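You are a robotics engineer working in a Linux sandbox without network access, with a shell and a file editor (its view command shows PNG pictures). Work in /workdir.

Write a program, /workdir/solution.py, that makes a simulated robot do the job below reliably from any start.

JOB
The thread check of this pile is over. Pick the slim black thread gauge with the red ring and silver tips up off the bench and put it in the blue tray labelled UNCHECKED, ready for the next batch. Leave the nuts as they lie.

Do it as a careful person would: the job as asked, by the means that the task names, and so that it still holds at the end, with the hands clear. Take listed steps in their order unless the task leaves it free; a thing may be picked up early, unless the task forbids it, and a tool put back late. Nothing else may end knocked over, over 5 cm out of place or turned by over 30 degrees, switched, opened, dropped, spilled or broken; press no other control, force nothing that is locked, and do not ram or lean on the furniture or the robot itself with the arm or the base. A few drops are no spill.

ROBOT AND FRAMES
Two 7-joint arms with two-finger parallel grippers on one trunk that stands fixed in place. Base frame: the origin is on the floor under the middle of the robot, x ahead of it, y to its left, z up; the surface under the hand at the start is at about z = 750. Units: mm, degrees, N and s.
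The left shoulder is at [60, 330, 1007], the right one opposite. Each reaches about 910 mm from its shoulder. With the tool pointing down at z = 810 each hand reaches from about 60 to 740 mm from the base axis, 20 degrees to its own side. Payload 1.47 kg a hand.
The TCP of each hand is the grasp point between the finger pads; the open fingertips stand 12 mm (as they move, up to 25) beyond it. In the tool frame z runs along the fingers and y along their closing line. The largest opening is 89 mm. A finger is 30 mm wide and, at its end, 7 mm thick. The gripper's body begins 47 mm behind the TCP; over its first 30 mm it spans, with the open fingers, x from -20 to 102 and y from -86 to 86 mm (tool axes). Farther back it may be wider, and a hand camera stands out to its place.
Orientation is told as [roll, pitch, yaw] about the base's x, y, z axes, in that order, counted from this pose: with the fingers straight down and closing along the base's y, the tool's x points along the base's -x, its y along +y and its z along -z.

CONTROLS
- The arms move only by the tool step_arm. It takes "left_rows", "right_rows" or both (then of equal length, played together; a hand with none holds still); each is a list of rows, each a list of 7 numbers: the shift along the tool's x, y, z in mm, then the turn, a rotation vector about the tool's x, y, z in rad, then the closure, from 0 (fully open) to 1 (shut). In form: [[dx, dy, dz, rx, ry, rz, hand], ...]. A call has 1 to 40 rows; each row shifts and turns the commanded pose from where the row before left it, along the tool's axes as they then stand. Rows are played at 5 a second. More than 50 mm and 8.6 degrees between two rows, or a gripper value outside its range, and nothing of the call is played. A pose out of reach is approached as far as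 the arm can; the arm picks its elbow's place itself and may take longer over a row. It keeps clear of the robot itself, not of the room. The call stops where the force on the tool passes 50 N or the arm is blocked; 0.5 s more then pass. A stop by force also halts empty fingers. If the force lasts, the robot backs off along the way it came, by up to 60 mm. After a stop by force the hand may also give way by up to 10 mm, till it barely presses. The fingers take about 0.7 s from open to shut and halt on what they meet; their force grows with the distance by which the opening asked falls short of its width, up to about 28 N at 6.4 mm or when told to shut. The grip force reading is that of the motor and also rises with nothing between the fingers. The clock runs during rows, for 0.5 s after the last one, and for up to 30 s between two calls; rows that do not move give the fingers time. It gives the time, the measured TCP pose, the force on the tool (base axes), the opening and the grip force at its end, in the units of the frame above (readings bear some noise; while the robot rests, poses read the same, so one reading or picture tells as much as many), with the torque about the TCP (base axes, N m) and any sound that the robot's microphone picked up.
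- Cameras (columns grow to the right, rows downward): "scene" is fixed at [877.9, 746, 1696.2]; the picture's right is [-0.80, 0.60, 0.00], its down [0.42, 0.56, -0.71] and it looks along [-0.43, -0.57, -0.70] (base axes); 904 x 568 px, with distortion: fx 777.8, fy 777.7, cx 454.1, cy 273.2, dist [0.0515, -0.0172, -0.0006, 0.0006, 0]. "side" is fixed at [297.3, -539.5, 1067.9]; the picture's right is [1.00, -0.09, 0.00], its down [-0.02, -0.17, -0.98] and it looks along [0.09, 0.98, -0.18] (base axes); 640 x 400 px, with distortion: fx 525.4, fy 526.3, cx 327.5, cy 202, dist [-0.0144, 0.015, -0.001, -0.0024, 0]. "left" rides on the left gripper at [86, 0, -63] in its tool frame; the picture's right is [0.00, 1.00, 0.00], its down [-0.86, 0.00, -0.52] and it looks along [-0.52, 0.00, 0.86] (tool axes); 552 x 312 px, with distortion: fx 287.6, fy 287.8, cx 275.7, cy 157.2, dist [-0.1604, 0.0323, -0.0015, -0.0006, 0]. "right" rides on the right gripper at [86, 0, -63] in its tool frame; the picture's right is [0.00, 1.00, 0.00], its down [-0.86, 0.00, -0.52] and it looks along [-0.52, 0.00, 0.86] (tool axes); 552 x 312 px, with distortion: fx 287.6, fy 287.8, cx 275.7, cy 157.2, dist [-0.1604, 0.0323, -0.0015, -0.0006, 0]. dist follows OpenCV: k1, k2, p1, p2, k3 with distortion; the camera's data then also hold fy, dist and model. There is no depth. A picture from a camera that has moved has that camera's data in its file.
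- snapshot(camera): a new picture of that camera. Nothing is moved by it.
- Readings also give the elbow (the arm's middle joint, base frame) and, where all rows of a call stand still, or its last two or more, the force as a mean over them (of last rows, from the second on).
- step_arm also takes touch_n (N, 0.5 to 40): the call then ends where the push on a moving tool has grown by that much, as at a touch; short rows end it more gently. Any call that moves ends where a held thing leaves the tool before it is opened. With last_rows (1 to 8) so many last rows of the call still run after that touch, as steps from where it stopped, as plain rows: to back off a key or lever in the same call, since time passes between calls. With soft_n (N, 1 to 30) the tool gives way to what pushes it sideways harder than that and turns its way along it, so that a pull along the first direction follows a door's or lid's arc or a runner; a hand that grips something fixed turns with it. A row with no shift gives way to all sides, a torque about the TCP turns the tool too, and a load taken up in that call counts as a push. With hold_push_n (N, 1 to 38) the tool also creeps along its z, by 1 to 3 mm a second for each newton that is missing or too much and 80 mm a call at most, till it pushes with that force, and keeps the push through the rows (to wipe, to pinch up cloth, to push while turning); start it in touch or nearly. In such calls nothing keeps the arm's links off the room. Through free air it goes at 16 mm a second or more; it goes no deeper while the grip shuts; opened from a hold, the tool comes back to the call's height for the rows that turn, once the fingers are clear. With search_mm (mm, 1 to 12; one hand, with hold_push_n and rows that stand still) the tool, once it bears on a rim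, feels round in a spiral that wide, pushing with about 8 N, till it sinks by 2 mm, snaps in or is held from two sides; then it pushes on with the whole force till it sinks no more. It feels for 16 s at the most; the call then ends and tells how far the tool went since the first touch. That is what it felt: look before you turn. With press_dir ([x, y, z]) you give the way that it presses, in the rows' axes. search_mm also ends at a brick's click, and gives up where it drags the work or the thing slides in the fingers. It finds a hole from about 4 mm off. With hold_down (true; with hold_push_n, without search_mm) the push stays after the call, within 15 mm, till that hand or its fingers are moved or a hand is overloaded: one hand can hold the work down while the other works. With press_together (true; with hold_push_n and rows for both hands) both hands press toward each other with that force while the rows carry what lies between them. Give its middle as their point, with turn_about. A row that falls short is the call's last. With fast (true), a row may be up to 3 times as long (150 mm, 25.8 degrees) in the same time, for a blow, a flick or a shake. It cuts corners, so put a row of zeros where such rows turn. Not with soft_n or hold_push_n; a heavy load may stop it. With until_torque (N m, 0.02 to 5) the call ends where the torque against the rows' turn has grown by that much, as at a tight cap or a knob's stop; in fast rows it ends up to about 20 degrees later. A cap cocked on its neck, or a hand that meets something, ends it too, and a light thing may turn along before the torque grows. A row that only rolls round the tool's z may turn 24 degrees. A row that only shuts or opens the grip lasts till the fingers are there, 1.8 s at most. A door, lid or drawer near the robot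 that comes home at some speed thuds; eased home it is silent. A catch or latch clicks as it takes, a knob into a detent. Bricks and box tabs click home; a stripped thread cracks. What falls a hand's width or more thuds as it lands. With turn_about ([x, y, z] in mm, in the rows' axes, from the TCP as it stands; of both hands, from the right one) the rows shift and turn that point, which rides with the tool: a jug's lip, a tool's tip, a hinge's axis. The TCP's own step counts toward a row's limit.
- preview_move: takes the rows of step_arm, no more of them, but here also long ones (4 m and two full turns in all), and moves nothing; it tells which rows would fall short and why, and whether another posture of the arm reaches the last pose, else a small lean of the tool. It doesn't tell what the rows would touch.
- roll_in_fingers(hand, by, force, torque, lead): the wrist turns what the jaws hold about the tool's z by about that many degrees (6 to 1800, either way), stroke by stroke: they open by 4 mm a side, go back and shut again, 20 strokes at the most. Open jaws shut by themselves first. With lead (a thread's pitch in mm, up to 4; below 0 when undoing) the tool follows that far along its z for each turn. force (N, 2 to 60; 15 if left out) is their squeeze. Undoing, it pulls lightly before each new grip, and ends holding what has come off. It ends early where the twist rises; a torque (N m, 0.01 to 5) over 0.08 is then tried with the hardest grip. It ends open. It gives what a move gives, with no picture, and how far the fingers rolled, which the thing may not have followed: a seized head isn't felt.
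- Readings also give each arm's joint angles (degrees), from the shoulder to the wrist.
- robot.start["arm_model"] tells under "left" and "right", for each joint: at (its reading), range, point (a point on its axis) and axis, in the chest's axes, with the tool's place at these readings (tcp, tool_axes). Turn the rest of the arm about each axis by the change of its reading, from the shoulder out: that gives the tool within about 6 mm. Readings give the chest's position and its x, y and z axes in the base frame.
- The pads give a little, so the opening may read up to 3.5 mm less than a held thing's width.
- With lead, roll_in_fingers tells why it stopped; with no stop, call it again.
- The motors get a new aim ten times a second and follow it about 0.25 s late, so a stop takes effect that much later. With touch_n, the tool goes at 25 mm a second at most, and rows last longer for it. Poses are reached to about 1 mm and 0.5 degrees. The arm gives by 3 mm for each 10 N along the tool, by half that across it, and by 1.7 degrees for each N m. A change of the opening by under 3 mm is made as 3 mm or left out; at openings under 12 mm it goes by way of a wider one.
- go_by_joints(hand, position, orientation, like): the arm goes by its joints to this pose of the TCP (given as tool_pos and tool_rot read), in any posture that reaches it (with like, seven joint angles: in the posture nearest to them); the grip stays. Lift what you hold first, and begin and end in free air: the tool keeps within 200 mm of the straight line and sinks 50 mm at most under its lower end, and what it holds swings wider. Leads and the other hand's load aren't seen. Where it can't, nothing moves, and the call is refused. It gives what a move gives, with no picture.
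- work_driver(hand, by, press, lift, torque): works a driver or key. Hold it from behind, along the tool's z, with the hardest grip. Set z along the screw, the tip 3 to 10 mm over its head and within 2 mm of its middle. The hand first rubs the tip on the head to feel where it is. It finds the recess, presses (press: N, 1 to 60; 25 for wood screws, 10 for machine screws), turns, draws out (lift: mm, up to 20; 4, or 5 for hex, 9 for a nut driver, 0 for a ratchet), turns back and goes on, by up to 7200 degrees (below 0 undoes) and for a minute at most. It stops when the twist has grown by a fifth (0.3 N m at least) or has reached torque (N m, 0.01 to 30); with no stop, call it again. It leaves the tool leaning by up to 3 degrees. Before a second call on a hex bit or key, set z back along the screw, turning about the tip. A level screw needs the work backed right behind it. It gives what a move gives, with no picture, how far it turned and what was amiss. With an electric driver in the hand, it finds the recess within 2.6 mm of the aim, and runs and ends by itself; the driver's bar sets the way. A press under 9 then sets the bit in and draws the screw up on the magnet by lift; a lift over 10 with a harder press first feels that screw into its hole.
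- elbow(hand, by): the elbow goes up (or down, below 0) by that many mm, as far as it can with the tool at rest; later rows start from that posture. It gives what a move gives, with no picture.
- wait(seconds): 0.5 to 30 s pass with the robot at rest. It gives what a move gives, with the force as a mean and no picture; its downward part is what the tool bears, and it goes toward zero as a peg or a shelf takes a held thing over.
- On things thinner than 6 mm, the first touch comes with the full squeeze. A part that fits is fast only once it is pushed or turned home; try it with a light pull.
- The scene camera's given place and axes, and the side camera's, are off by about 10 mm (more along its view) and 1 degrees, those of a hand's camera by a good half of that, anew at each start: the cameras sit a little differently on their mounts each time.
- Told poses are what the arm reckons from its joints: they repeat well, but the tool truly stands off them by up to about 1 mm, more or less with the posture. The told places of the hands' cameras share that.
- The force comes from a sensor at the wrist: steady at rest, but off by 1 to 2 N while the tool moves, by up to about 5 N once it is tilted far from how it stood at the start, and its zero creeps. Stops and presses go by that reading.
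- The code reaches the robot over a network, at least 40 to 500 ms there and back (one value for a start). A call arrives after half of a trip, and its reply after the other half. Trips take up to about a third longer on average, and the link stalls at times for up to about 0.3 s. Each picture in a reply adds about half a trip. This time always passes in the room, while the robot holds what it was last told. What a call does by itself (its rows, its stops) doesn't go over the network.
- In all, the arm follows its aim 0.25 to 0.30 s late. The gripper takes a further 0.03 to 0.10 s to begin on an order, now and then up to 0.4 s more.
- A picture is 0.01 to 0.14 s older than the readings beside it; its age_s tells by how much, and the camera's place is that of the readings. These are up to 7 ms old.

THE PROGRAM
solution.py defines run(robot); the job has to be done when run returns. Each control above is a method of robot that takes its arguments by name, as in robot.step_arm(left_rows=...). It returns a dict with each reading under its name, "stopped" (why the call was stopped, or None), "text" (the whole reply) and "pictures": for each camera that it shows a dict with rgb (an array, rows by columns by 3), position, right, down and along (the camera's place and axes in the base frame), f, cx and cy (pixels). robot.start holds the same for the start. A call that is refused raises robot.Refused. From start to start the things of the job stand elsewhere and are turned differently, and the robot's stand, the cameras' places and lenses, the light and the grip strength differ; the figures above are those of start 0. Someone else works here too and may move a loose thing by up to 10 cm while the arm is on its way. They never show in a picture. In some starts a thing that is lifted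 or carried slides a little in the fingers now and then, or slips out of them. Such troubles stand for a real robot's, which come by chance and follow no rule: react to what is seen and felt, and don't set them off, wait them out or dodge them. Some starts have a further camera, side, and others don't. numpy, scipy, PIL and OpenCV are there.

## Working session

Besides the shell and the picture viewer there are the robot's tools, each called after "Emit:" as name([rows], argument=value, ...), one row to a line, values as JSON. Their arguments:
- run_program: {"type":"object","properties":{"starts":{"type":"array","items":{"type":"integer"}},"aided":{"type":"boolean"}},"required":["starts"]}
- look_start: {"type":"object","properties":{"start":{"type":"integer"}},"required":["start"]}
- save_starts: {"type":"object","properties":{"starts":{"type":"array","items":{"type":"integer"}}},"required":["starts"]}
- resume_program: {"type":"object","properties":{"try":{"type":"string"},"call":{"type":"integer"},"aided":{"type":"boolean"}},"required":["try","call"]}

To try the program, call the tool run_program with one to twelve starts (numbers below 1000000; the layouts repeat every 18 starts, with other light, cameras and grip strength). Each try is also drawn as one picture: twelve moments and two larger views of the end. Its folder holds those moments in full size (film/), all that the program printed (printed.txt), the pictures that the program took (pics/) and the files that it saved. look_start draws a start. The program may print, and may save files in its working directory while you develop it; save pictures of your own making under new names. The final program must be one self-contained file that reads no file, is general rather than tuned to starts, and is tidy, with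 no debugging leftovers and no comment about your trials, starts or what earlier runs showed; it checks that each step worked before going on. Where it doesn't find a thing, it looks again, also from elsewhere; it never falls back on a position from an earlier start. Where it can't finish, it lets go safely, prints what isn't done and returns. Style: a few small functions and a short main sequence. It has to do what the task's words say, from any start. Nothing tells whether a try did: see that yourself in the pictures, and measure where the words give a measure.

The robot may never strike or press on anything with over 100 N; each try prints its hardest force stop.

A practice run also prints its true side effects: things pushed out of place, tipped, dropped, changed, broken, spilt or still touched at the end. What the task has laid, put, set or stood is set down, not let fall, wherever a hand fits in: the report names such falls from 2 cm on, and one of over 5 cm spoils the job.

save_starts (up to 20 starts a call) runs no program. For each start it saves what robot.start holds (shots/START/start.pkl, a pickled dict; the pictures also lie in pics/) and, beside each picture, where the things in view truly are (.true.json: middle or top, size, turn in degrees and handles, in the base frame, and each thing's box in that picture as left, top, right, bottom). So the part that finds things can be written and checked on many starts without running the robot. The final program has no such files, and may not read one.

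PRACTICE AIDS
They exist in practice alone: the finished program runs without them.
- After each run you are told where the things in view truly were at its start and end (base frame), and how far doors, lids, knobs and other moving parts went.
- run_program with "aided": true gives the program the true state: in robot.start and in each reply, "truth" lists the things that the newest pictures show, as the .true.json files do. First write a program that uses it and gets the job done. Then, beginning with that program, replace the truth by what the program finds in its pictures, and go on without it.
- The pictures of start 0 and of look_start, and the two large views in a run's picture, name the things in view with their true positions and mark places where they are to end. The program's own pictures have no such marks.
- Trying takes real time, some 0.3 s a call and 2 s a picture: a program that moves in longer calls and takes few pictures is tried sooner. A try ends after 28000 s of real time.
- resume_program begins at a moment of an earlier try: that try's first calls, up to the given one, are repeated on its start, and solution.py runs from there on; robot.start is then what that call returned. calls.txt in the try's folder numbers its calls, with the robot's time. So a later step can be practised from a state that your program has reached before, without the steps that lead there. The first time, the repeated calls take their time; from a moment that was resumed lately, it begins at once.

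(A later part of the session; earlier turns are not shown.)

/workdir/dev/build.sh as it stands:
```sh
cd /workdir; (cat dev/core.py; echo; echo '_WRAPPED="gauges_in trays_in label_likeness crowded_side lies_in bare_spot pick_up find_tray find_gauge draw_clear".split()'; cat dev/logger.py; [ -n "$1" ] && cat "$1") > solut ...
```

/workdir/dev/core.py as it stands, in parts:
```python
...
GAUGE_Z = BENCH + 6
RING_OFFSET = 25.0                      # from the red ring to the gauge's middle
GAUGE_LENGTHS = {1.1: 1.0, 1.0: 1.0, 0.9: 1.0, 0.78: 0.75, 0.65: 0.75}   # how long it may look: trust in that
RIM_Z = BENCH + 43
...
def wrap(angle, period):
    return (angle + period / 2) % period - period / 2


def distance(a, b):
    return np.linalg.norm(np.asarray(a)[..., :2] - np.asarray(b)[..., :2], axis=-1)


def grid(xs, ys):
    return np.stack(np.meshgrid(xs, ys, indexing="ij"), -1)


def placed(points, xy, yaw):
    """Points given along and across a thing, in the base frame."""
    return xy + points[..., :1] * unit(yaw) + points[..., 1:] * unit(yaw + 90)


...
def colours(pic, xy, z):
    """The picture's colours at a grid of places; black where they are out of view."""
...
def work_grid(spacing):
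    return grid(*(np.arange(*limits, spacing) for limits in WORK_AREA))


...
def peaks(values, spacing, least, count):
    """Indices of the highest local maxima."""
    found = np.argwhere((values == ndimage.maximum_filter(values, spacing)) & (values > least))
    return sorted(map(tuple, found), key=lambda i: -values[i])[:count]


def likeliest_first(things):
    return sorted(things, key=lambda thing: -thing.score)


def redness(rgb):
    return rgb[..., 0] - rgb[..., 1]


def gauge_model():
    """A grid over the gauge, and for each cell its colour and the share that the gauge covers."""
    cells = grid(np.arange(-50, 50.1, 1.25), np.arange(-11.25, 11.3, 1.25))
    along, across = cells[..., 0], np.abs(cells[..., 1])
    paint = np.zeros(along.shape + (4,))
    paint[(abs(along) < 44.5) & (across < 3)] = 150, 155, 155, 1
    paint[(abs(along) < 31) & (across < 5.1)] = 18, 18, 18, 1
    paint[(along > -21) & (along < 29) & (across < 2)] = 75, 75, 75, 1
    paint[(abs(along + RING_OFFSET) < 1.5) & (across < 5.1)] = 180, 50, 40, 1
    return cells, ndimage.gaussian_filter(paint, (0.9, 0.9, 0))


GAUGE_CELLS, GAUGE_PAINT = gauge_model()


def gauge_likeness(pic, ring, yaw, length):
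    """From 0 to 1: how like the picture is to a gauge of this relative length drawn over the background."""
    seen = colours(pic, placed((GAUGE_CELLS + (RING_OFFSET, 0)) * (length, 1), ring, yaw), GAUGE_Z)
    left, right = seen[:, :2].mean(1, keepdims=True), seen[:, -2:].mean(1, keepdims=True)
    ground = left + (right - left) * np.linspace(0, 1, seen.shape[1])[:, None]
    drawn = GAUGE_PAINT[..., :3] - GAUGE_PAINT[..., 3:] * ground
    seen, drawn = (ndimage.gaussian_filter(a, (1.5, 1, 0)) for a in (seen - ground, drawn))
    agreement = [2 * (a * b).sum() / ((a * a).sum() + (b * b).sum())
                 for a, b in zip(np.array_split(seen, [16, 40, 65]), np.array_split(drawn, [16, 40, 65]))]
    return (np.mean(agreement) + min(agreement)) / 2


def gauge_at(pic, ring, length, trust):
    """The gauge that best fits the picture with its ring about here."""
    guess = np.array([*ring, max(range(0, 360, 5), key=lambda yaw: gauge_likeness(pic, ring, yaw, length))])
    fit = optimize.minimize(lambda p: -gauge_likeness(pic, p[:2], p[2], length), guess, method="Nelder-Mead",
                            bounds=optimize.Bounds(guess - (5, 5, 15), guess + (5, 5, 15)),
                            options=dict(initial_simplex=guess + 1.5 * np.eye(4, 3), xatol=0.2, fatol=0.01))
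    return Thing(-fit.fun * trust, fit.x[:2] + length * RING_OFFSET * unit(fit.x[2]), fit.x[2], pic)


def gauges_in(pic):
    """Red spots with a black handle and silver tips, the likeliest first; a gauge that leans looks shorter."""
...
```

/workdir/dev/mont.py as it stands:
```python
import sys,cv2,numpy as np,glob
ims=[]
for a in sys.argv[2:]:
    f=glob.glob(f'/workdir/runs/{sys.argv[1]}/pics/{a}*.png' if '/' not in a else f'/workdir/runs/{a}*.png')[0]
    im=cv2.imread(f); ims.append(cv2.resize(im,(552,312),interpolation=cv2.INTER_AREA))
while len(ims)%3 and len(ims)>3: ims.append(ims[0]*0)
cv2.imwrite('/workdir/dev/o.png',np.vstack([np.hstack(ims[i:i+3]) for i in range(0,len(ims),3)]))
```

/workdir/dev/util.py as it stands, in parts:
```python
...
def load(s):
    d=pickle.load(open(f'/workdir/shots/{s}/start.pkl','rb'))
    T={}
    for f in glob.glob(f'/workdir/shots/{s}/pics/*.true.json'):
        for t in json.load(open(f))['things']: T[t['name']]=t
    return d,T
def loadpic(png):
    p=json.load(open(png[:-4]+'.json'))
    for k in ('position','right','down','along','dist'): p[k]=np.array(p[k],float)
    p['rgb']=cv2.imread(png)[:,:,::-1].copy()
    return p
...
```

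View /workdir/runs/017_start4683/film.png

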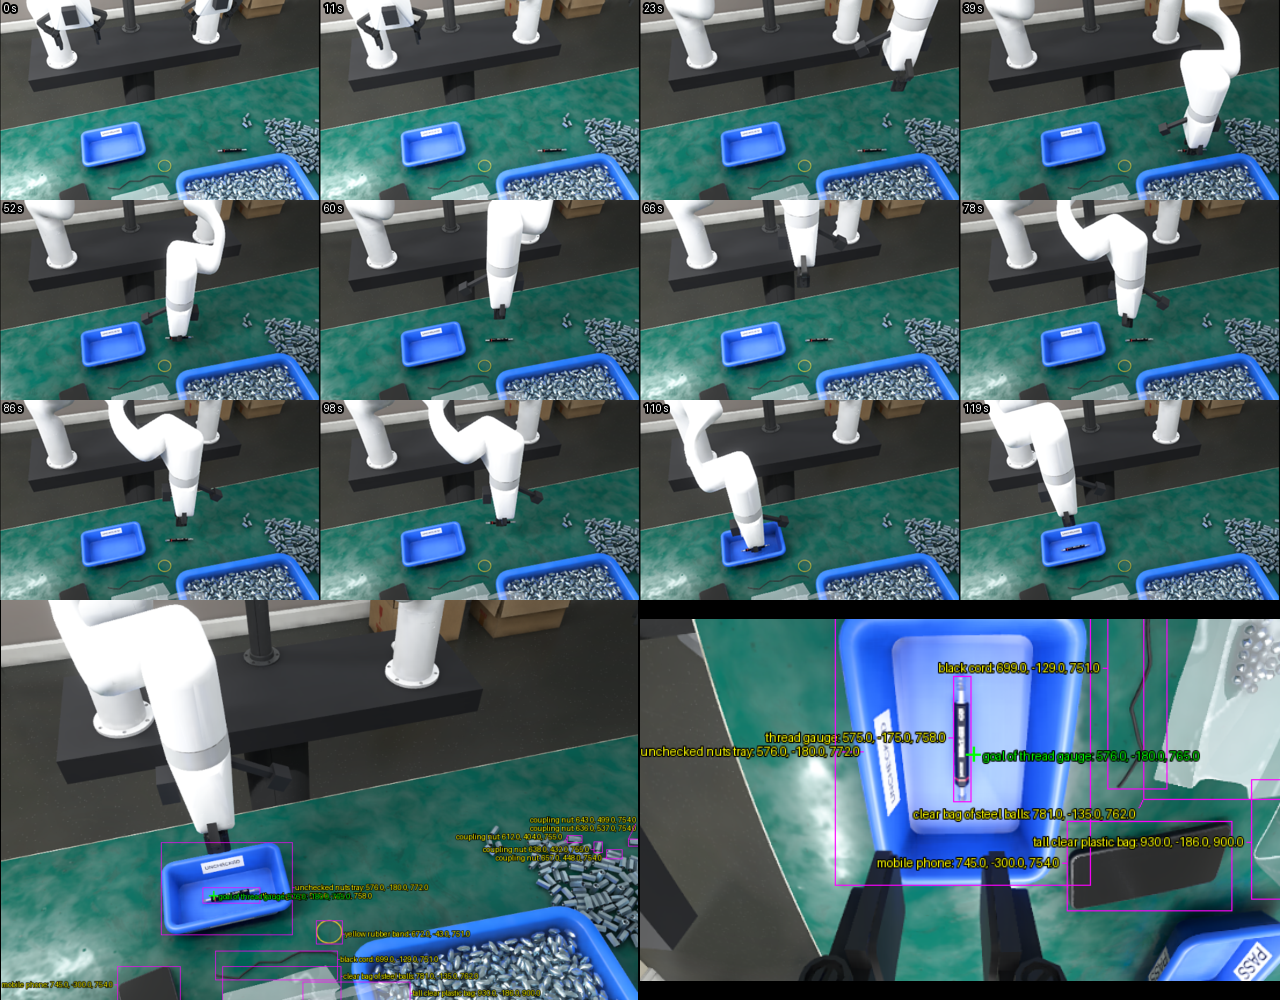

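```bash
cd /workdir && python dev/mont.py 017_start4683 046 049 051 053 056 065 && python - <<'E'
import sys,glob; sys.path.insert(0,'dev')
from util import loadpic
import core as V, numpy as np
from scipy import ndimage
for i in '046 049 051 053 056 062 065 087 089'.split():
    p=loadpic(glob.glob(f'runs/017_start4683/pics/{i}*.png')[0])
    cells=V.work_grid(1.5); red=ndimage.gaussian_filter(V.redness(V.colours(p,cells,V.GAUGE_Z)).clip(-5),1.2); sp=red-ndimage.grey_opening(red,9)
    print(i,p['position'].round(),[(round(float(t.score),2),t.xy.round().tolist(),int(t.yaw)) for t in V.gauges_in(p)[:3]],[(round(float(sp[k])),cells[k].tolist()) for k in V.peaks(sp,13,5,2)])
E
```

```text
046 [616. 103. 972.] [(0.56, [590.0, 29.0], 78), (0.5, [590.0, 28.0], 78), (0.49, [590.0, 29.0], 79)] [(58, [585.5, 3.5]), (15, [899.0, -253.0])]
049 [608. 114. 931.] [(0.55, [598.0, 19.0], 57), (0.5, [590.0, 27.0], 78), (0.46, [590.0, 30.0], 77)] [(45, [584.0, 2.0]), (12, [884.0, -233.5])]
051 [645.  92. 931.] [(0.63, [591.0, 30.0], 78), (0.58, [591.0, 32.0], 78), (0.56, [598.0, 24.0], 65)] [(56, [587.0, 5.0]), (9, [663.5, -53.5])]
053 [613. 145. 931.] [(0.57, [598.0, 21.0], 61), (0.36, [595.0, 25.0], 67)] [(42, [584.0, 2.0]), (15, [899.0, -256.0])]
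056 [624.  70. 931.] [(0.7, [591.0, 30.0], 78), (0.66, [591.0, 30.0], 78), (0.64, [591.0, 31.0], 78)] [(60, [587.0, 5.0])]
062 [618. 127. 972.] [(0.5, [590.0, 29.0], 78), (0.5, [598.0, 21.0], 65), (0.45, [590.0, 30.0], 78)] [(47, [584.0, 3.5]), (14, [899.0, -254.5])]
065 [607. 114. 932.] [(0.48, [591.0, 29.0], 78), (0.44, [590.0, 28.0], 78), (0.44, [590.0, 30.0], 78)] [(47, [584.0, 3.5]), (12, [885.5, -233.5])]
087 [575. -70. 974.] [(0.72, [568.0, -177.0], 88), (0.59, [568.0, -178.0], 90), (0.49, [567.0, -179.0], 86)] [(41, [567.5, -203.5]), (10, [884.0, -236.5])]
089 [569. -90. 972.] [(0.73, [568.0, -177.0], 89), (0.61, [568.0, -177.0], 90), (0.48, [568.0, -178.0], 87)] [(34, [569.0, -202.0])]
```

View /workdir/dev/o.png

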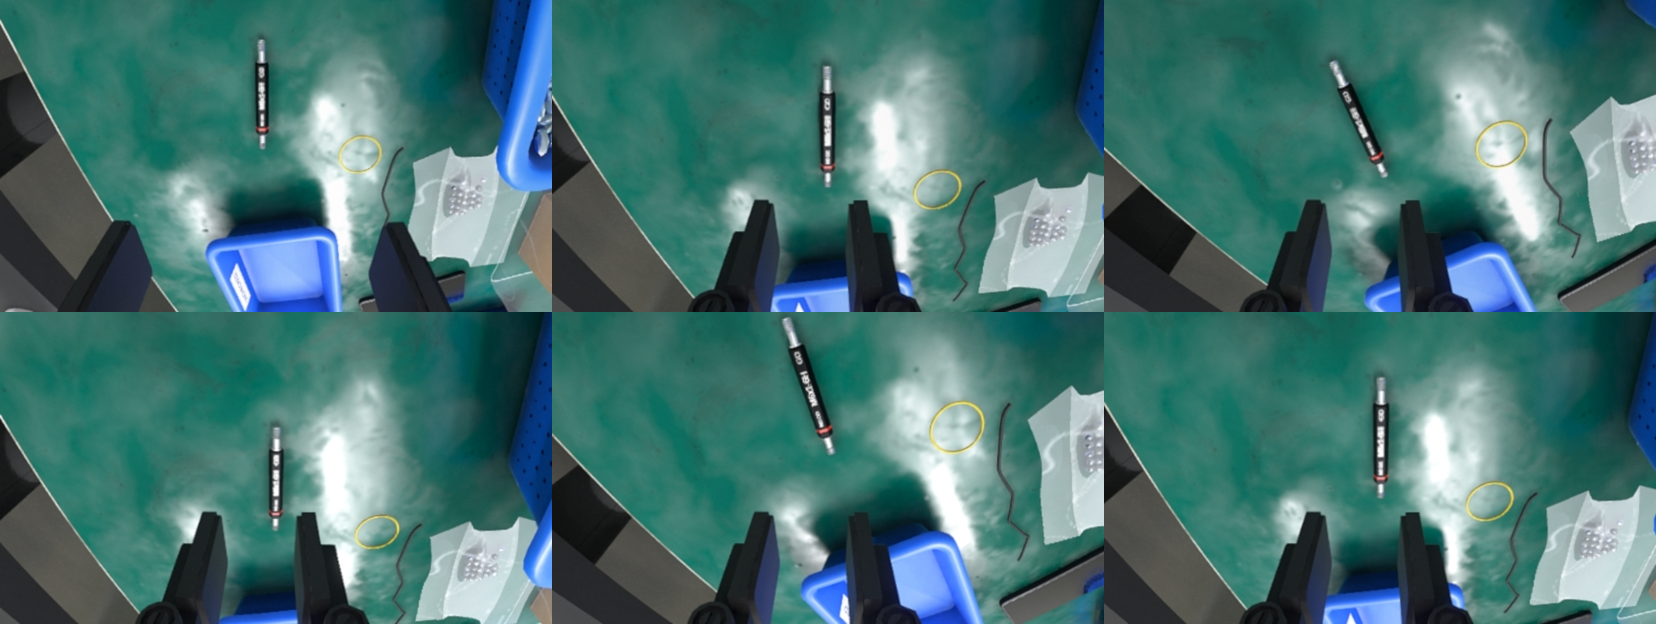

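```bash
cd /workdir && cp dev/core.py dev/core_v17.py && cat > dev/t15.py <<'E'
import sys,glob,pickle,os; sys.path.insert(0,'dev')
from util import loadpic
import numpy as np, core_v17 as V, cv2
from scipy import ndimage
from multiprocessing import Pool
cv2.setNumThreads(1)
def pick(f):
    p=loadpic(f)
    if p['position'][2]>1000: return
    fw=p['along'][:2]/np.linalg.norm(p['along'][:2]); aim=p['position'][:2]+86*fw
    G=[g for g in V.gauges_in(p) if V.distance(g.xy,aim)<45]
    if not G: return
    on=[g for g in G if abs(V.wrap(g.yaw-78,360))<3]
    g=on[0] if on else G[0]
    return (f,g.xy,g.yaw) if on or g.score>.66 else None
if not os.path.exists('dev/set.pkl'):
    fs=[f for f in sorted(glob.glob('runs/01[567]_*/pics/*.png')+glob.glob('runs/007_*/pics/*.png')) if 'scene' not in f and 'side' not in f and '000_' not in f]
    pickle.dump([x for x in Pool(2).map(pick,fs) if x],open('dev/set.pkl','wb'))
S=pickle.load(open('dev/set.pkl','rb'))
C,P=V.GAUGE_CELLS,V.GAUGE_PAINT
al,ac=C[...,0],abs(C[...,1])
def make(stripe,smooth,dark):
    paint=np.zeros(al.shape+(4,))
    paint[(abs(al)<44.5)&(ac<3)]=150,155,155,1
    paint[(abs(al)<31)&(ac<5.1)]=18,18,18,1
    if not dark: paint[(al>-21)&(al<29)&(ac<2)]=75,75,75,1
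    paint[(abs(al+25)<1.5)&(ac<5.1)]=180,50,40,1
    paint=ndimage.gaussian_filter(paint,(.9,.9,0))
    W=~((al>-22)&(al<30)&(ac<stripe))[...,None]
    def f(pic,ring,yaw,length):
        seen=V.colours(pic,V.placed((C+(25,0))*(length,1),ring,yaw),V.GAUGE_Z)
        if dark: seen[22:64]=ndimage.grey_opening(seen[22:64],(1,dark,1))
        l,r=seen[:,:2].mean(1,keepdims=True),seen[:,-2:].mean(1,keepdims=True)
        if smooth: l,r=(ndimage.median_filter(a,(smooth,1,1)) for a in (l,r))
        ground=l+(r-l)*np.linspace(0,1,seen.shape[1])[:,None]
        drawn=paint[...,:3]-paint[...,3:]*ground
        seen,drawn=(ndimage.gaussian_filter(a*W,(1.5,1,0)) for a in (seen-ground,drawn))
        ag=[2*(a*b).sum()/((a*a).sum()+(b*b).sum()) for a,b in zip(np.array_split(seen,[16,40,65]),np.array_split(drawn,[16,40,65]))]
        return (np.mean(ag)+min(ag))/2
    return f
def job(x):
    f,xy,yaw=x; p=loadpic(f); out=[]
    cells=V.work_grid(1.5); red=ndimage.gaussian_filter(V.redness(V.colours(p,cells,V.GAUGE_Z)).clip(-5),1.2); sp=red-ndimage.grey_opening(red,9)
    K=[k for k in V.peaks(sp,13,10,15) if V.distance(cells[k],xy)<40]
    for v in VAR:
        V.gauge_likeness=make(*v)
        G=V.likeliest_first(V.gauge_at(p,cells[k],L,t*min(sp[k]/28,1)) for k in K for L,t in V.GAUGE_LENGTHS.items())
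        good=[g.score for g in G if abs(V.wrap(g.yaw-yaw,360))<5]+[0]; bad=[g.score for g in G if abs(V.wrap(g.yaw-yaw,360))>=5]+[0]
        out.append((good[0],bad[0]))
    return out
VAR=eval(sys.argv[1])
R=np.array(Pool(2).map(job,S)); print(len(S))
for i,v in enumerate(VAR):
    g,b=R[:,i].T
    print(v,'true',np.percentile(g,[0,2,10,50]).round(2),'skew',np.percentile(b,[90,100]).round(2),'margin',np.sort(g-b)[:5].round(2),S[np.argmin(g)][0][5:])
E
timeout 570 python dev/t15.py "[(0,0,0),(3,0,0),(3,41,0),(0,41,0),(0,0,6),(0,41,6)]"
```

```text
238
(0, 0, 0) true [0.46 0.5  0.67 0.82] skew [0.46 0.61] margin [-0.05  0.    0.    0.    0.06] 015_start1807/pics/024_right.png
(3, 0, 0) true [0.6  0.67 0.74 0.87] skew [0.44 0.57] margin [0.13 0.2  0.23 0.24 0.26] 015_start1807/pics/022_right.png
(3, 41, 0) true [0.57 0.66 0.74 0.86] skew [0.33 0.39] margin [0.31 0.31 0.32 0.32 0.34] 015_start1807/pics/022_right.png
(0, 41, 0) true [0.44 0.49 0.67 0.82] skew [0.37 0.42] margin [0.16 0.16 0.17 0.19 0.2 ] 017_start4683/pics/065_right.png
(0, 0, 6) true [0.61 0.69 0.77 0.87] skew [0.41 0.45] margin [0.27 0.27 0.27 0.3  0.3 ] 015_start1807/pics/022_right.png
(0, 41, 6) true [0.58 0.67 0.77 0.87] skew [0.3  0.38] margin [0.33 0.34 0.36 0.36 0.38] 015_start1807/pics/022_right.png
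```

```bash
cd /workdir && python - <<'E'
s=open('dev/core.py').read()
old=s[s.index('def gauge_model'):s.index('def gauge_at')]
new='''def gauge_model():
    """A grid over the gauge; each cell's colour and cover; and the cells off its lettering, which may glare."""
    cells = grid(np.arange(-50, 50.1, 1.25), np.arange(-11.25, 11.3, 1.25))
    along, across = cells[..., 0], np.abs(cells[..., 1])
    writing = (along > -22) & (along < 30)
    paint = np.zeros(along.shape + (4,))
    paint[(abs(along) < 44.5) & (across < 3)] = 150, 155, 155, 1
    paint[(abs(along) < 31) & (across < 5.1)] = 18, 18, 18, 1
    paint[writing & (across < 2)] = 75, 75, 75, 1
    paint[(abs(along + RING_OFFSET) < 1.5) & (across < 5.1)] = 180, 50, 40, 1
    return cells, ndimage.gaussian_filter(paint, (0.9, 0.9, 0)), ~(writing & (across < 3))[..., None]


GAUGE_CELLS, GAUGE_PAINT, GAUGE_MASK = gauge_model()


def gauge_likeness(pic, ring, yaw, length):
    """From 0 to 1: how like the picture is to a gauge of this relative length drawn over the background."""
    seen = colours(pic, placed((GAUGE_CELLS + (RING_OFFSET, 0)) * (length, 1), ring, yaw), GAUGE_Z)
    left, right = (ndimage.median_filter(edge.mean(1, keepdims=True), (41, 1, 1))
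                   for edge in (seen[:, :2], seen[:, -2:]))
    ground = left + (right - left) * np.linspace(0, 1, seen.shape[1])[:, None]
    drawn = GAUGE_PAINT[..., :3] - GAUGE_PAINT[..., 3:] * ground
    seen, drawn = (ndimage.gaussian_filter(a * GAUGE_MASK, (1.5, 1, 0)) for a in (seen - ground, drawn))
    agreement = [2 * (a * b).sum() / ((a * a).sum() + (b * b).sum())
                 for a, b in zip(np.array_split(seen, [16, 40, 65]), np.array_split(drawn, [16, 40, 65]))]
    return (np.mean(agreement) + min(agreement)) / 2


'''
open('dev/core.py','w').write(s.replace(old,new))
E
cat > dev/t16.py <<'E'
import sys,glob,os; sys.path.insert(0,'dev')
from util import loadpic,load
import numpy as np, core as V, core_v17 as O, cv2
from multiprocessing import Pool
cv2.setNumThreads(1)
top=lambda G:(round(float(G[0].score),2),G[0].xy.round().astype(int).tolist(),int(G[0].yaw)) if G else None
for run,ids in (('013_start22','037 041 044 057'),('013_start24','050 053 056 067'),('011_start5','031 034 072'),('011_start4','036 044'),('013_start30','052'),('013_start25','032')):
    for i in ids.split():
        p=loadpic(glob.glob(f'runs/{run}/pics/{i}*.png')[0]); print(run,i,top(O.gauges_in(p)),top(V.gauges_in(p)))
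def job(s):
    d,T=load(s); g=np.array(T['thread gauge']['centre']); t=0; fa=0
    for c in ('scene','left','right'):
        G=V.gauges_in(d['pictures'][c])
        if c=='scene': t=max([x.score for x in G if V.distance(x.xy,g)<60]+[0])
        fa=max([x.score for x in G if V.distance(x.xy,g)>=60]+[fa])
    return t,fa
R=np.array(Pool(2).map(job,sorted(map(int,os.listdir('shots'))))); print('scene true',np.sort(R[:,0])[:5].round(2),'false',np.sort(R[:,1])[-5:].round(2))
def j2(f):
    G=V.gauges_in(loadpic(f)); return [(round(float(g.score),2),f[5:]) for g in G if V.distance(g.xy,G[0].xy)>60][:1]
fs=[f for f in sorted(glob.glob('runs/01[567]_*/pics/*.png')) if 'side' not in f][::2]
print(len(fs),sorted(sum(Pool(2).map(j2,fs),[]))[-5:])
E
timeout 570 python dev/t16.py
```

```text
013_start22 037 (0.51, [430, 16], 118) (0.39, [429, 18], 118)
013_start22 041 (0.52, [431, 14], 118) (0.43, [430, 16], 118)
013_start22 044 (0.55, [429, 10], 99) (0.44, [429, 11], 98)
013_start22 057 (0.58, [435, 12], 122) (0.45, [434, 12], 122)
013_start24 050 (0.72, [549, -14], 158) (0.8, [549, -13], 158)
013_start24 053 (0.42, [547, -9], 158) (0.4, [547, -8], 159)
013_start24 056 (0.38, [547, -10], 158) (0.37, [547, -10], 158)
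013_start24 067 (0.39, [546, -10], 158) (0.37, [546, -9], 158)
011_start5 031 (0.39, [637, -50], 90) (0.4, [636, -48], 90)
011_start5 034 (0.36, [638, -52], 93) (0.36, [638, -52], 93)
011_start5 072 (0.54, [625, -50], 90) (0.57, [625, -49], 89)
011_start4 036 (0.41, [432, 27], 248) (0.46, [446, 31], 270)
011_start4 044 (0.4, [440, 20], 253) (0.41, [453, 25], 274)
013_start30 052 (0.34, [420, -5], 204) None
013_start25 032 (0.4, [473, -99], 62) (0.5, [468, -91], 74)
scene true [0.45 0.59 0.63 0.63 0.64] false [0.   0.   0.   0.   0.35]
339 [(0.34, '015_start2531/pics/001_scene.png'), (0.4, '016_start2893/pics/000_scene.png')]
```

```bash
cd /workdir && sed -i 's/0.78: 0.75, 0.65: 0.75}/0.78: 0.9, 0.65: 0.9}/' dev/core.py && sed -i 's/^S=pickle.load/import core; V.GAUGE_LENGTHS=core.GAUGE_LENGTHS\nS=pickle.load/' dev/t15.py && timeout 200 python dev/t15.py "[(3,41,0)]" && sed -i 's/round(float(g.score),2),f\[5:\])/round(float(g.score),2),f[5:],g.xy.round().tolist())/' dev/t16.py && timeout 370 python dev/t16.py | cut -c1-330 | sed -n '1,4p;14,20p'
```

```text
238
(3, 41, 0) true [0.57 0.66 0.74 0.86] skew [0.39 0.47] margin [0.25 0.25 0.25 0.27 0.27] 015_start1807/pics/022_right.png
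013_start22 037 (0.51, [430, 16], 118) (0.46, [429, 18], 118)
013_start22 041 (0.52, [431, 14], 118) (0.52, [430, 16], 118)
013_start22 044 (0.55, [429, 10], 99) (0.52, [429, 11], 98)
013_start22 057 (0.58, [435, 12], 122) (0.54, [434, 12], 122)
013_start30 052 (0.34, [420, -5], 204) None
013_start25 032 (0.4, [473, -99], 62) (0.5, [468, -91], 74)
scene true [0.45 0.59 0.63 0.63 0.64] false [0.   0.   0.   0.   0.35]
339 [(0.34, '015_start2531/pics/001_scene.png', [908.0, -445.0]), (0.4, '016_start2893/pics/000_scene.png', [891.0, -525.0])]
```

```bash
cd /workdir && bash dev/build.sh dev/x_a.py && echo built
```

```text
built
```

Emit:
run_program(starts=[22,24,25,30], aided=true)

```text
start 22: the program ran to its end; ended at 104 s after 59 calls; force stops 0; side effects: none; picture: runs/018_start22/film.png
truly, at the start (base frame, mm): thread gauge middle [626.0, 123.0, 754.0], turned 168.0 degrees; unchecked nuts tray middle [465.0, -78.0, 772.0], turned -156.0 degrees; coupling nut middle [512.0, 234.0, 754.0], turned 38.0 degrees; coupling nut middle [528.0, 215.0, 754.0], turned 75.0 degrees; coupling nut middle [546.0, 226.0, 754.0], turned 82.0 degrees; coupling nut middle [548.0, 208.0, 755.0], turned 110.0 degrees; coupling nut middle [551.0, 286.0, 754.0], turned 174.0 degrees; coupling nut middle [554.0, 307.0, 754.0], turned 29.0 degrees; coupling nut middle [572.0, 307.0, 763.0], turned -35.0 degrees; coupling nut middle [566.0, 285.0, 754.0], turned 33.0 degrees; coupling nut middle [567.0, 305.0, 755.0], turned 34.0 degrees; coupling nut middle [580.0, 276.0, 755.0], turned 145.0 degrees; coupling nut middle [591.0, 262.0, 754.0], turned 30.0 degrees; coupling nut middle [566.0, 328.0, 754.0], turned 5.0 degrees; coupling nut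 middle [586.0, 299.0, 754.0], turned -135.0 degrees; coupling nut middle [607.0, 291.0, 763.0], turned 34.0 degrees
truly, at the end (base frame, mm): thread gauge middle [468.0, -79.0, 758.0], turned -66.0 degrees; unchecked nuts tray middle [467.0, -82.0, 772.0], turned -156.0 degrees; yellow rubber band middle [622.0, -93.0, 751.0]; black cord middle [649.0, -179.0, 751.0]; clear bag of steel balls middle [731.0, -185.0, 762.0]; coupling nut middle [548.0, 208.0, 755.0], turned 110.0 degrees; coupling nut middle [528.0, 215.0, 754.0], turned 75.0 degrees; coupling nut middle [546.0, 226.0, 754.0], turned 82.0 degrees; coupling nut middle [512.0, 234.0, 754.0], turned 38.0 degrees; mobile phone middle [695.0, -350.0, 754.0], turned -80.0 degrees; coupling nut middle [591.0, 262.0, 754.0], turned 30.0 degrees; coupling nut middle [580.0, 276.0, 755.0], turned 145.0 degrees; coupling nut middle [631.0, 256.0, 755.0], turned 128.0 degrees; coupling nut middle [551.0, 286.0, 754.0], turned 174.0 degrees; parts basket middle [828.0, 67.0, 793.0], turned -93.0 degrees; coupling nut middle [566.0, 285.0, 754.0], turned 33.0 degrees
truly, parts that move: small carton front flap turns from 0 (shut) to 170 (open) degrees: -0 at the start, -0 to -0 on the way, -0 at the end
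ok

start 24: the program ran to its end; ended at 186 s after 93 calls; force stops 0; side effects: none; picture: runs/018_start24/film.png
truly, at the start (base frame, mm): thread gauge middle [676.0, 123.0, 754.0], turned 168.0 degrees; unchecked nuts tray middle [522.0, -69.0, 772.0], turned -21.0 degrees; coupling nut middle [562.0, 234.0, 754.0], turned 38.0 degrees; coupling nut middle [578.0, 215.0, 754.0], turned 75.0 degrees; coupling nut middle [598.0, 208.0, 755.0], turned 110.0 degrees; coupling nut middle [596.0, 226.0, 754.0], turned 82.0 degrees; coupling nut middle [601.0, 286.0, 754.0], turned 174.0 degrees; coupling nut middle [616.0, 285.0, 754.0], turned 33.0 degrees; coupling nut middle [604.0, 307.0, 754.0], turned 29.0 degrees; coupling nut middle [622.0, 307.0, 763.0], turned -35.0 degrees; coupling nut middle [630.0, 276.0, 755.0], turned 145.0 degrees; coupling nut middle [617.0, 305.0, 755.0], turned 34.0 degrees; coupling nut middle [641.0, 262.0, 754.0], turned 30.0 degrees; yellow rubber band middle [672.0, -93.0, 751.0]; coupling nut middle [616.0, 328.0, 754.0], turned 5.0 degrees; coupling nut middle [636.0, 299.0, 754.0], turned -135.0 degrees
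truly, at the end (base frame, mm): thread gauge middle [521.0, -78.0, 758.0], turned -114.0 degrees; unchecked nuts tray middle [518.0, -81.0, 772.0], turned -23.0 degrees; yellow rubber band middle [672.0, -93.0, 751.0]; black cord middle [699.0, -179.0, 751.0]; clear bag of steel balls middle [781.0, -185.0, 762.0]; coupling nut middle [598.0, 208.0, 755.0], turned 110.0 degrees; coupling nut middle [578.0, 215.0, 754.0], turned 75.0 degrees; coupling nut middle [596.0, 226.0, 754.0], turned 82.0 degrees; coupling nut middle [562.0, 234.0, 754.0], turned 38.0 degrees; mobile phone middle [745.0, -350.0, 754.0], turned -80.0 degrees; coupling nut middle [641.0, 262.0, 754.0], turned 30.0 degrees; coupling nut middle [630.0, 276.0, 755.0], turned 145.0 degrees; coupling nut middle [681.0, 256.0, 755.0], turned 128.0 degrees; coupling nut middle [601.0, 286.0, 754.0], turned 174.0 degrees; parts basket middle [878.0, 67.0, 793.0], turned -93.0 degrees; coupling nut middle [616.0, 285.0, 754.0], turned 33.0 degrees
truly, parts that move: small carton front flap turns from 0 (shut) to 170 (open) degrees: -0 at the start, -0 to -0 on the way, -0 at the end
ok

start 25: the program ran to its end; ended at 91 s after 56 calls; force stops 0; side effects: none; picture: runs/018_start25/film.png
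truly, at the start (base frame, mm): thread gauge middle [576.0, 73.0, 754.0], turned 168.0 degrees; unchecked nuts tray middle [433.0, -205.0, 772.0], turned -104.0 degrees; black cord middle [599.0, -229.0, 751.0]; yellow rubber band middle [572.0, -143.0, 751.0]; coupling nut middle [478.0, 165.0, 754.0], turned 75.0 degrees; coupling nut middle [462.0, 184.0, 754.0], turned 38.0 degrees; coupling nut middle [498.0, 158.0, 755.0], turned 110.0 degrees; coupling nut middle [496.0, 176.0, 754.0], turned 82.0 degrees; clear bag of steel balls middle [681.0, -235.0, 762.0]; coupling nut middle [501.0, 236.0, 754.0], turned 174.0 degrees; mobile phone middle [645.0, -400.0, 754.0], turned -80.0 degrees; coupling nut middle [516.0, 235.0, 754.0], turned 33.0 degrees; coupling nut middle [541.0, 212.0, 754.0], turned 30.0 degrees; coupling nut middle [530.0, 226.0, 755.0], turned 145.0 degrees; coupling nut middle [522.0, 257.0, 763.0], turned -35.0 degrees; coupling nut middle [504.0, 257.0, 754.0], turned 29.0 degrees
truly, at the end (base frame, mm): thread gauge middle [385.0, -260.0, 758.0], turned -12.0 degrees; unchecked nuts tray middle [378.0, -263.0, 772.0], turned -103.0 degrees; black cord middle [599.0, -229.0, 751.0]; yellow rubber band middle [572.0, -143.0, 751.0]; coupling nut middle [514.0, 576.0, 754.0], turned 170.0 degrees; mobile phone middle [645.0, -400.0, 754.0], turned -80.0 degrees; clear bag of steel balls middle [681.0, -235.0, 762.0]; coupling nut middle [543.0, 399.0, 754.0], turned 157.0 degrees; coupling nut middle [576.0, 376.0, 755.0], turned -44.0 degrees; coupling nut middle [557.0, 348.0, 754.0], turned -40.0 degrees; coupling nut middle [538.0, 332.0, 755.0], turned 44.0 degrees; coupling nut middle [590.0, 368.0, 755.0], turned -131.0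 degrees; coupling nut middle [583.0, 360.0, 754.0], turned 51.0 degrees; coupling nut middle [577.0, 351.0, 755.0], turned 49.0 degrees; coupling nut middle [602.0, 373.0, 755.0], turned 51.0 degrees; coupling nut middle [564.0, 340.0, 755.0], turned -40.0 degrees
truly, parts that move: small carton front flap turns from 0 (shut) to 170 (open) degrees: -0 at the start, -0 to -0 on the way, -0 at the end
ok

start 30: the program ran to its end; ended at 94 s after 55 calls; force stops 0; side effects: none; picture: runs/018_start30/film.png
truly, at the start (base frame, mm): thread gauge middle [626.0, 173.0, 754.0], turned 168.0 degrees; unchecked nuts tray middle [438.0, -8.0, 772.0], turned 174.0 degrees; coupling nut middle [512.0, 284.0, 754.0], turned 38.0 degrees; coupling nut middle [528.0, 265.0, 754.0], turned 75.0 degrees; coupling nut middle [546.0, 276.0, 754.0], turned 82.0 degrees; coupling nut middle [548.0, 258.0, 755.0], turned 110.0 degrees; coupling nut middle [551.0, 336.0, 754.0], turned 174.0 degrees; coupling nut middle [566.0, 335.0, 754.0], turned 33.0 degrees; coupling nut middle [572.0, 357.0, 763.0], turned -35.0 degrees; coupling nut middle [554.0, 357.0, 754.0], turned 29.0 degrees; coupling nut middle [580.0, 326.0, 755.0], turned 145.0 degrees; coupling nut middle [567.0, 355.0, 755.0], turned 34.0 degrees; coupling nut middle [591.0, 312.0, 754.0], turned 30.0 degrees; coupling nut middle [586.0, 349.0, 754.0], turned -135.0 degrees; coupling nut middle [597.0, 329.0, 754.0], turned -171.0 degrees; coupling nut middle [566.0, 378.0, 754.0], turned 5.0 degrees
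truly, at the end (base frame, mm): thread gauge middle [448.0, -21.0, 758.0], turned 83.0 degrees; unchecked nuts tray middle [438.0, -8.0, 772.0], turned 174.0 degrees; yellow rubber band middle [622.0, -43.0, 751.0]; black cord middle [649.0, -129.0, 751.0]; coupling nut middle [548.0, 258.0, 755.0], turned 110.0 degrees; coupling nut middle [528.0, 265.0, 754.0], turned 75.0 degrees; clear bag of steel balls middle [731.0, -135.0, 762.0]; coupling nut middle [512.0, 284.0, 754.0], turned 38.0 degrees; coupling nut middle [546.0, 276.0, 754.0], turned 82.0 degrees; coupling nut middle [591.0, 312.0, 754.0], turned 30.0 degrees; coupling nut middle [580.0, 326.0, 755.0], turned 145.0 degrees; mobile phone middle [695.0, -300.0, 754.0], turned -80.0 degrees; coupling nut middle [551.0, 336.0, 754.0], turned 174.0 degrees; reject tray middle [690.0, -670.0, 772.0], turned -90.0 degrees; coupling nut middle [631.0, 306.0, 755.0], turned 128.0 degrees; coupling nut middle [566.0, 335.0, 754.0], turned 33.0 degrees
ok
```

```bash
cd /workdir && cp dev/core.py solution.py && md5sum solution.py && awk 'length>120' solution.py; for s in 22 24 25 30; do grep -h DROPPED runs/018_start$s/log.txt; done
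```

```text
bf04837d45272df7fa4b9b2b9d96c8a3  solution.py
DROPPED ([424.0, 19.0, 754.0], -153.0, 90) tray [467.0, -82.0, 772.0] -156.0
DROPPED ([551.0, -11.0, 754.0], -111.0, 90) tray [521.0, -71.0, 772.0] -21.0
DROPPED ([472.0, -76.0, 754.0], -17.0, 90) tray [432.0, -208.0, 772.0] -104.0
DROPPED ([440.0, 12.0, 778.0], 166.0, 59) tray [438.0, -8.0, 772.0] 174.0
```

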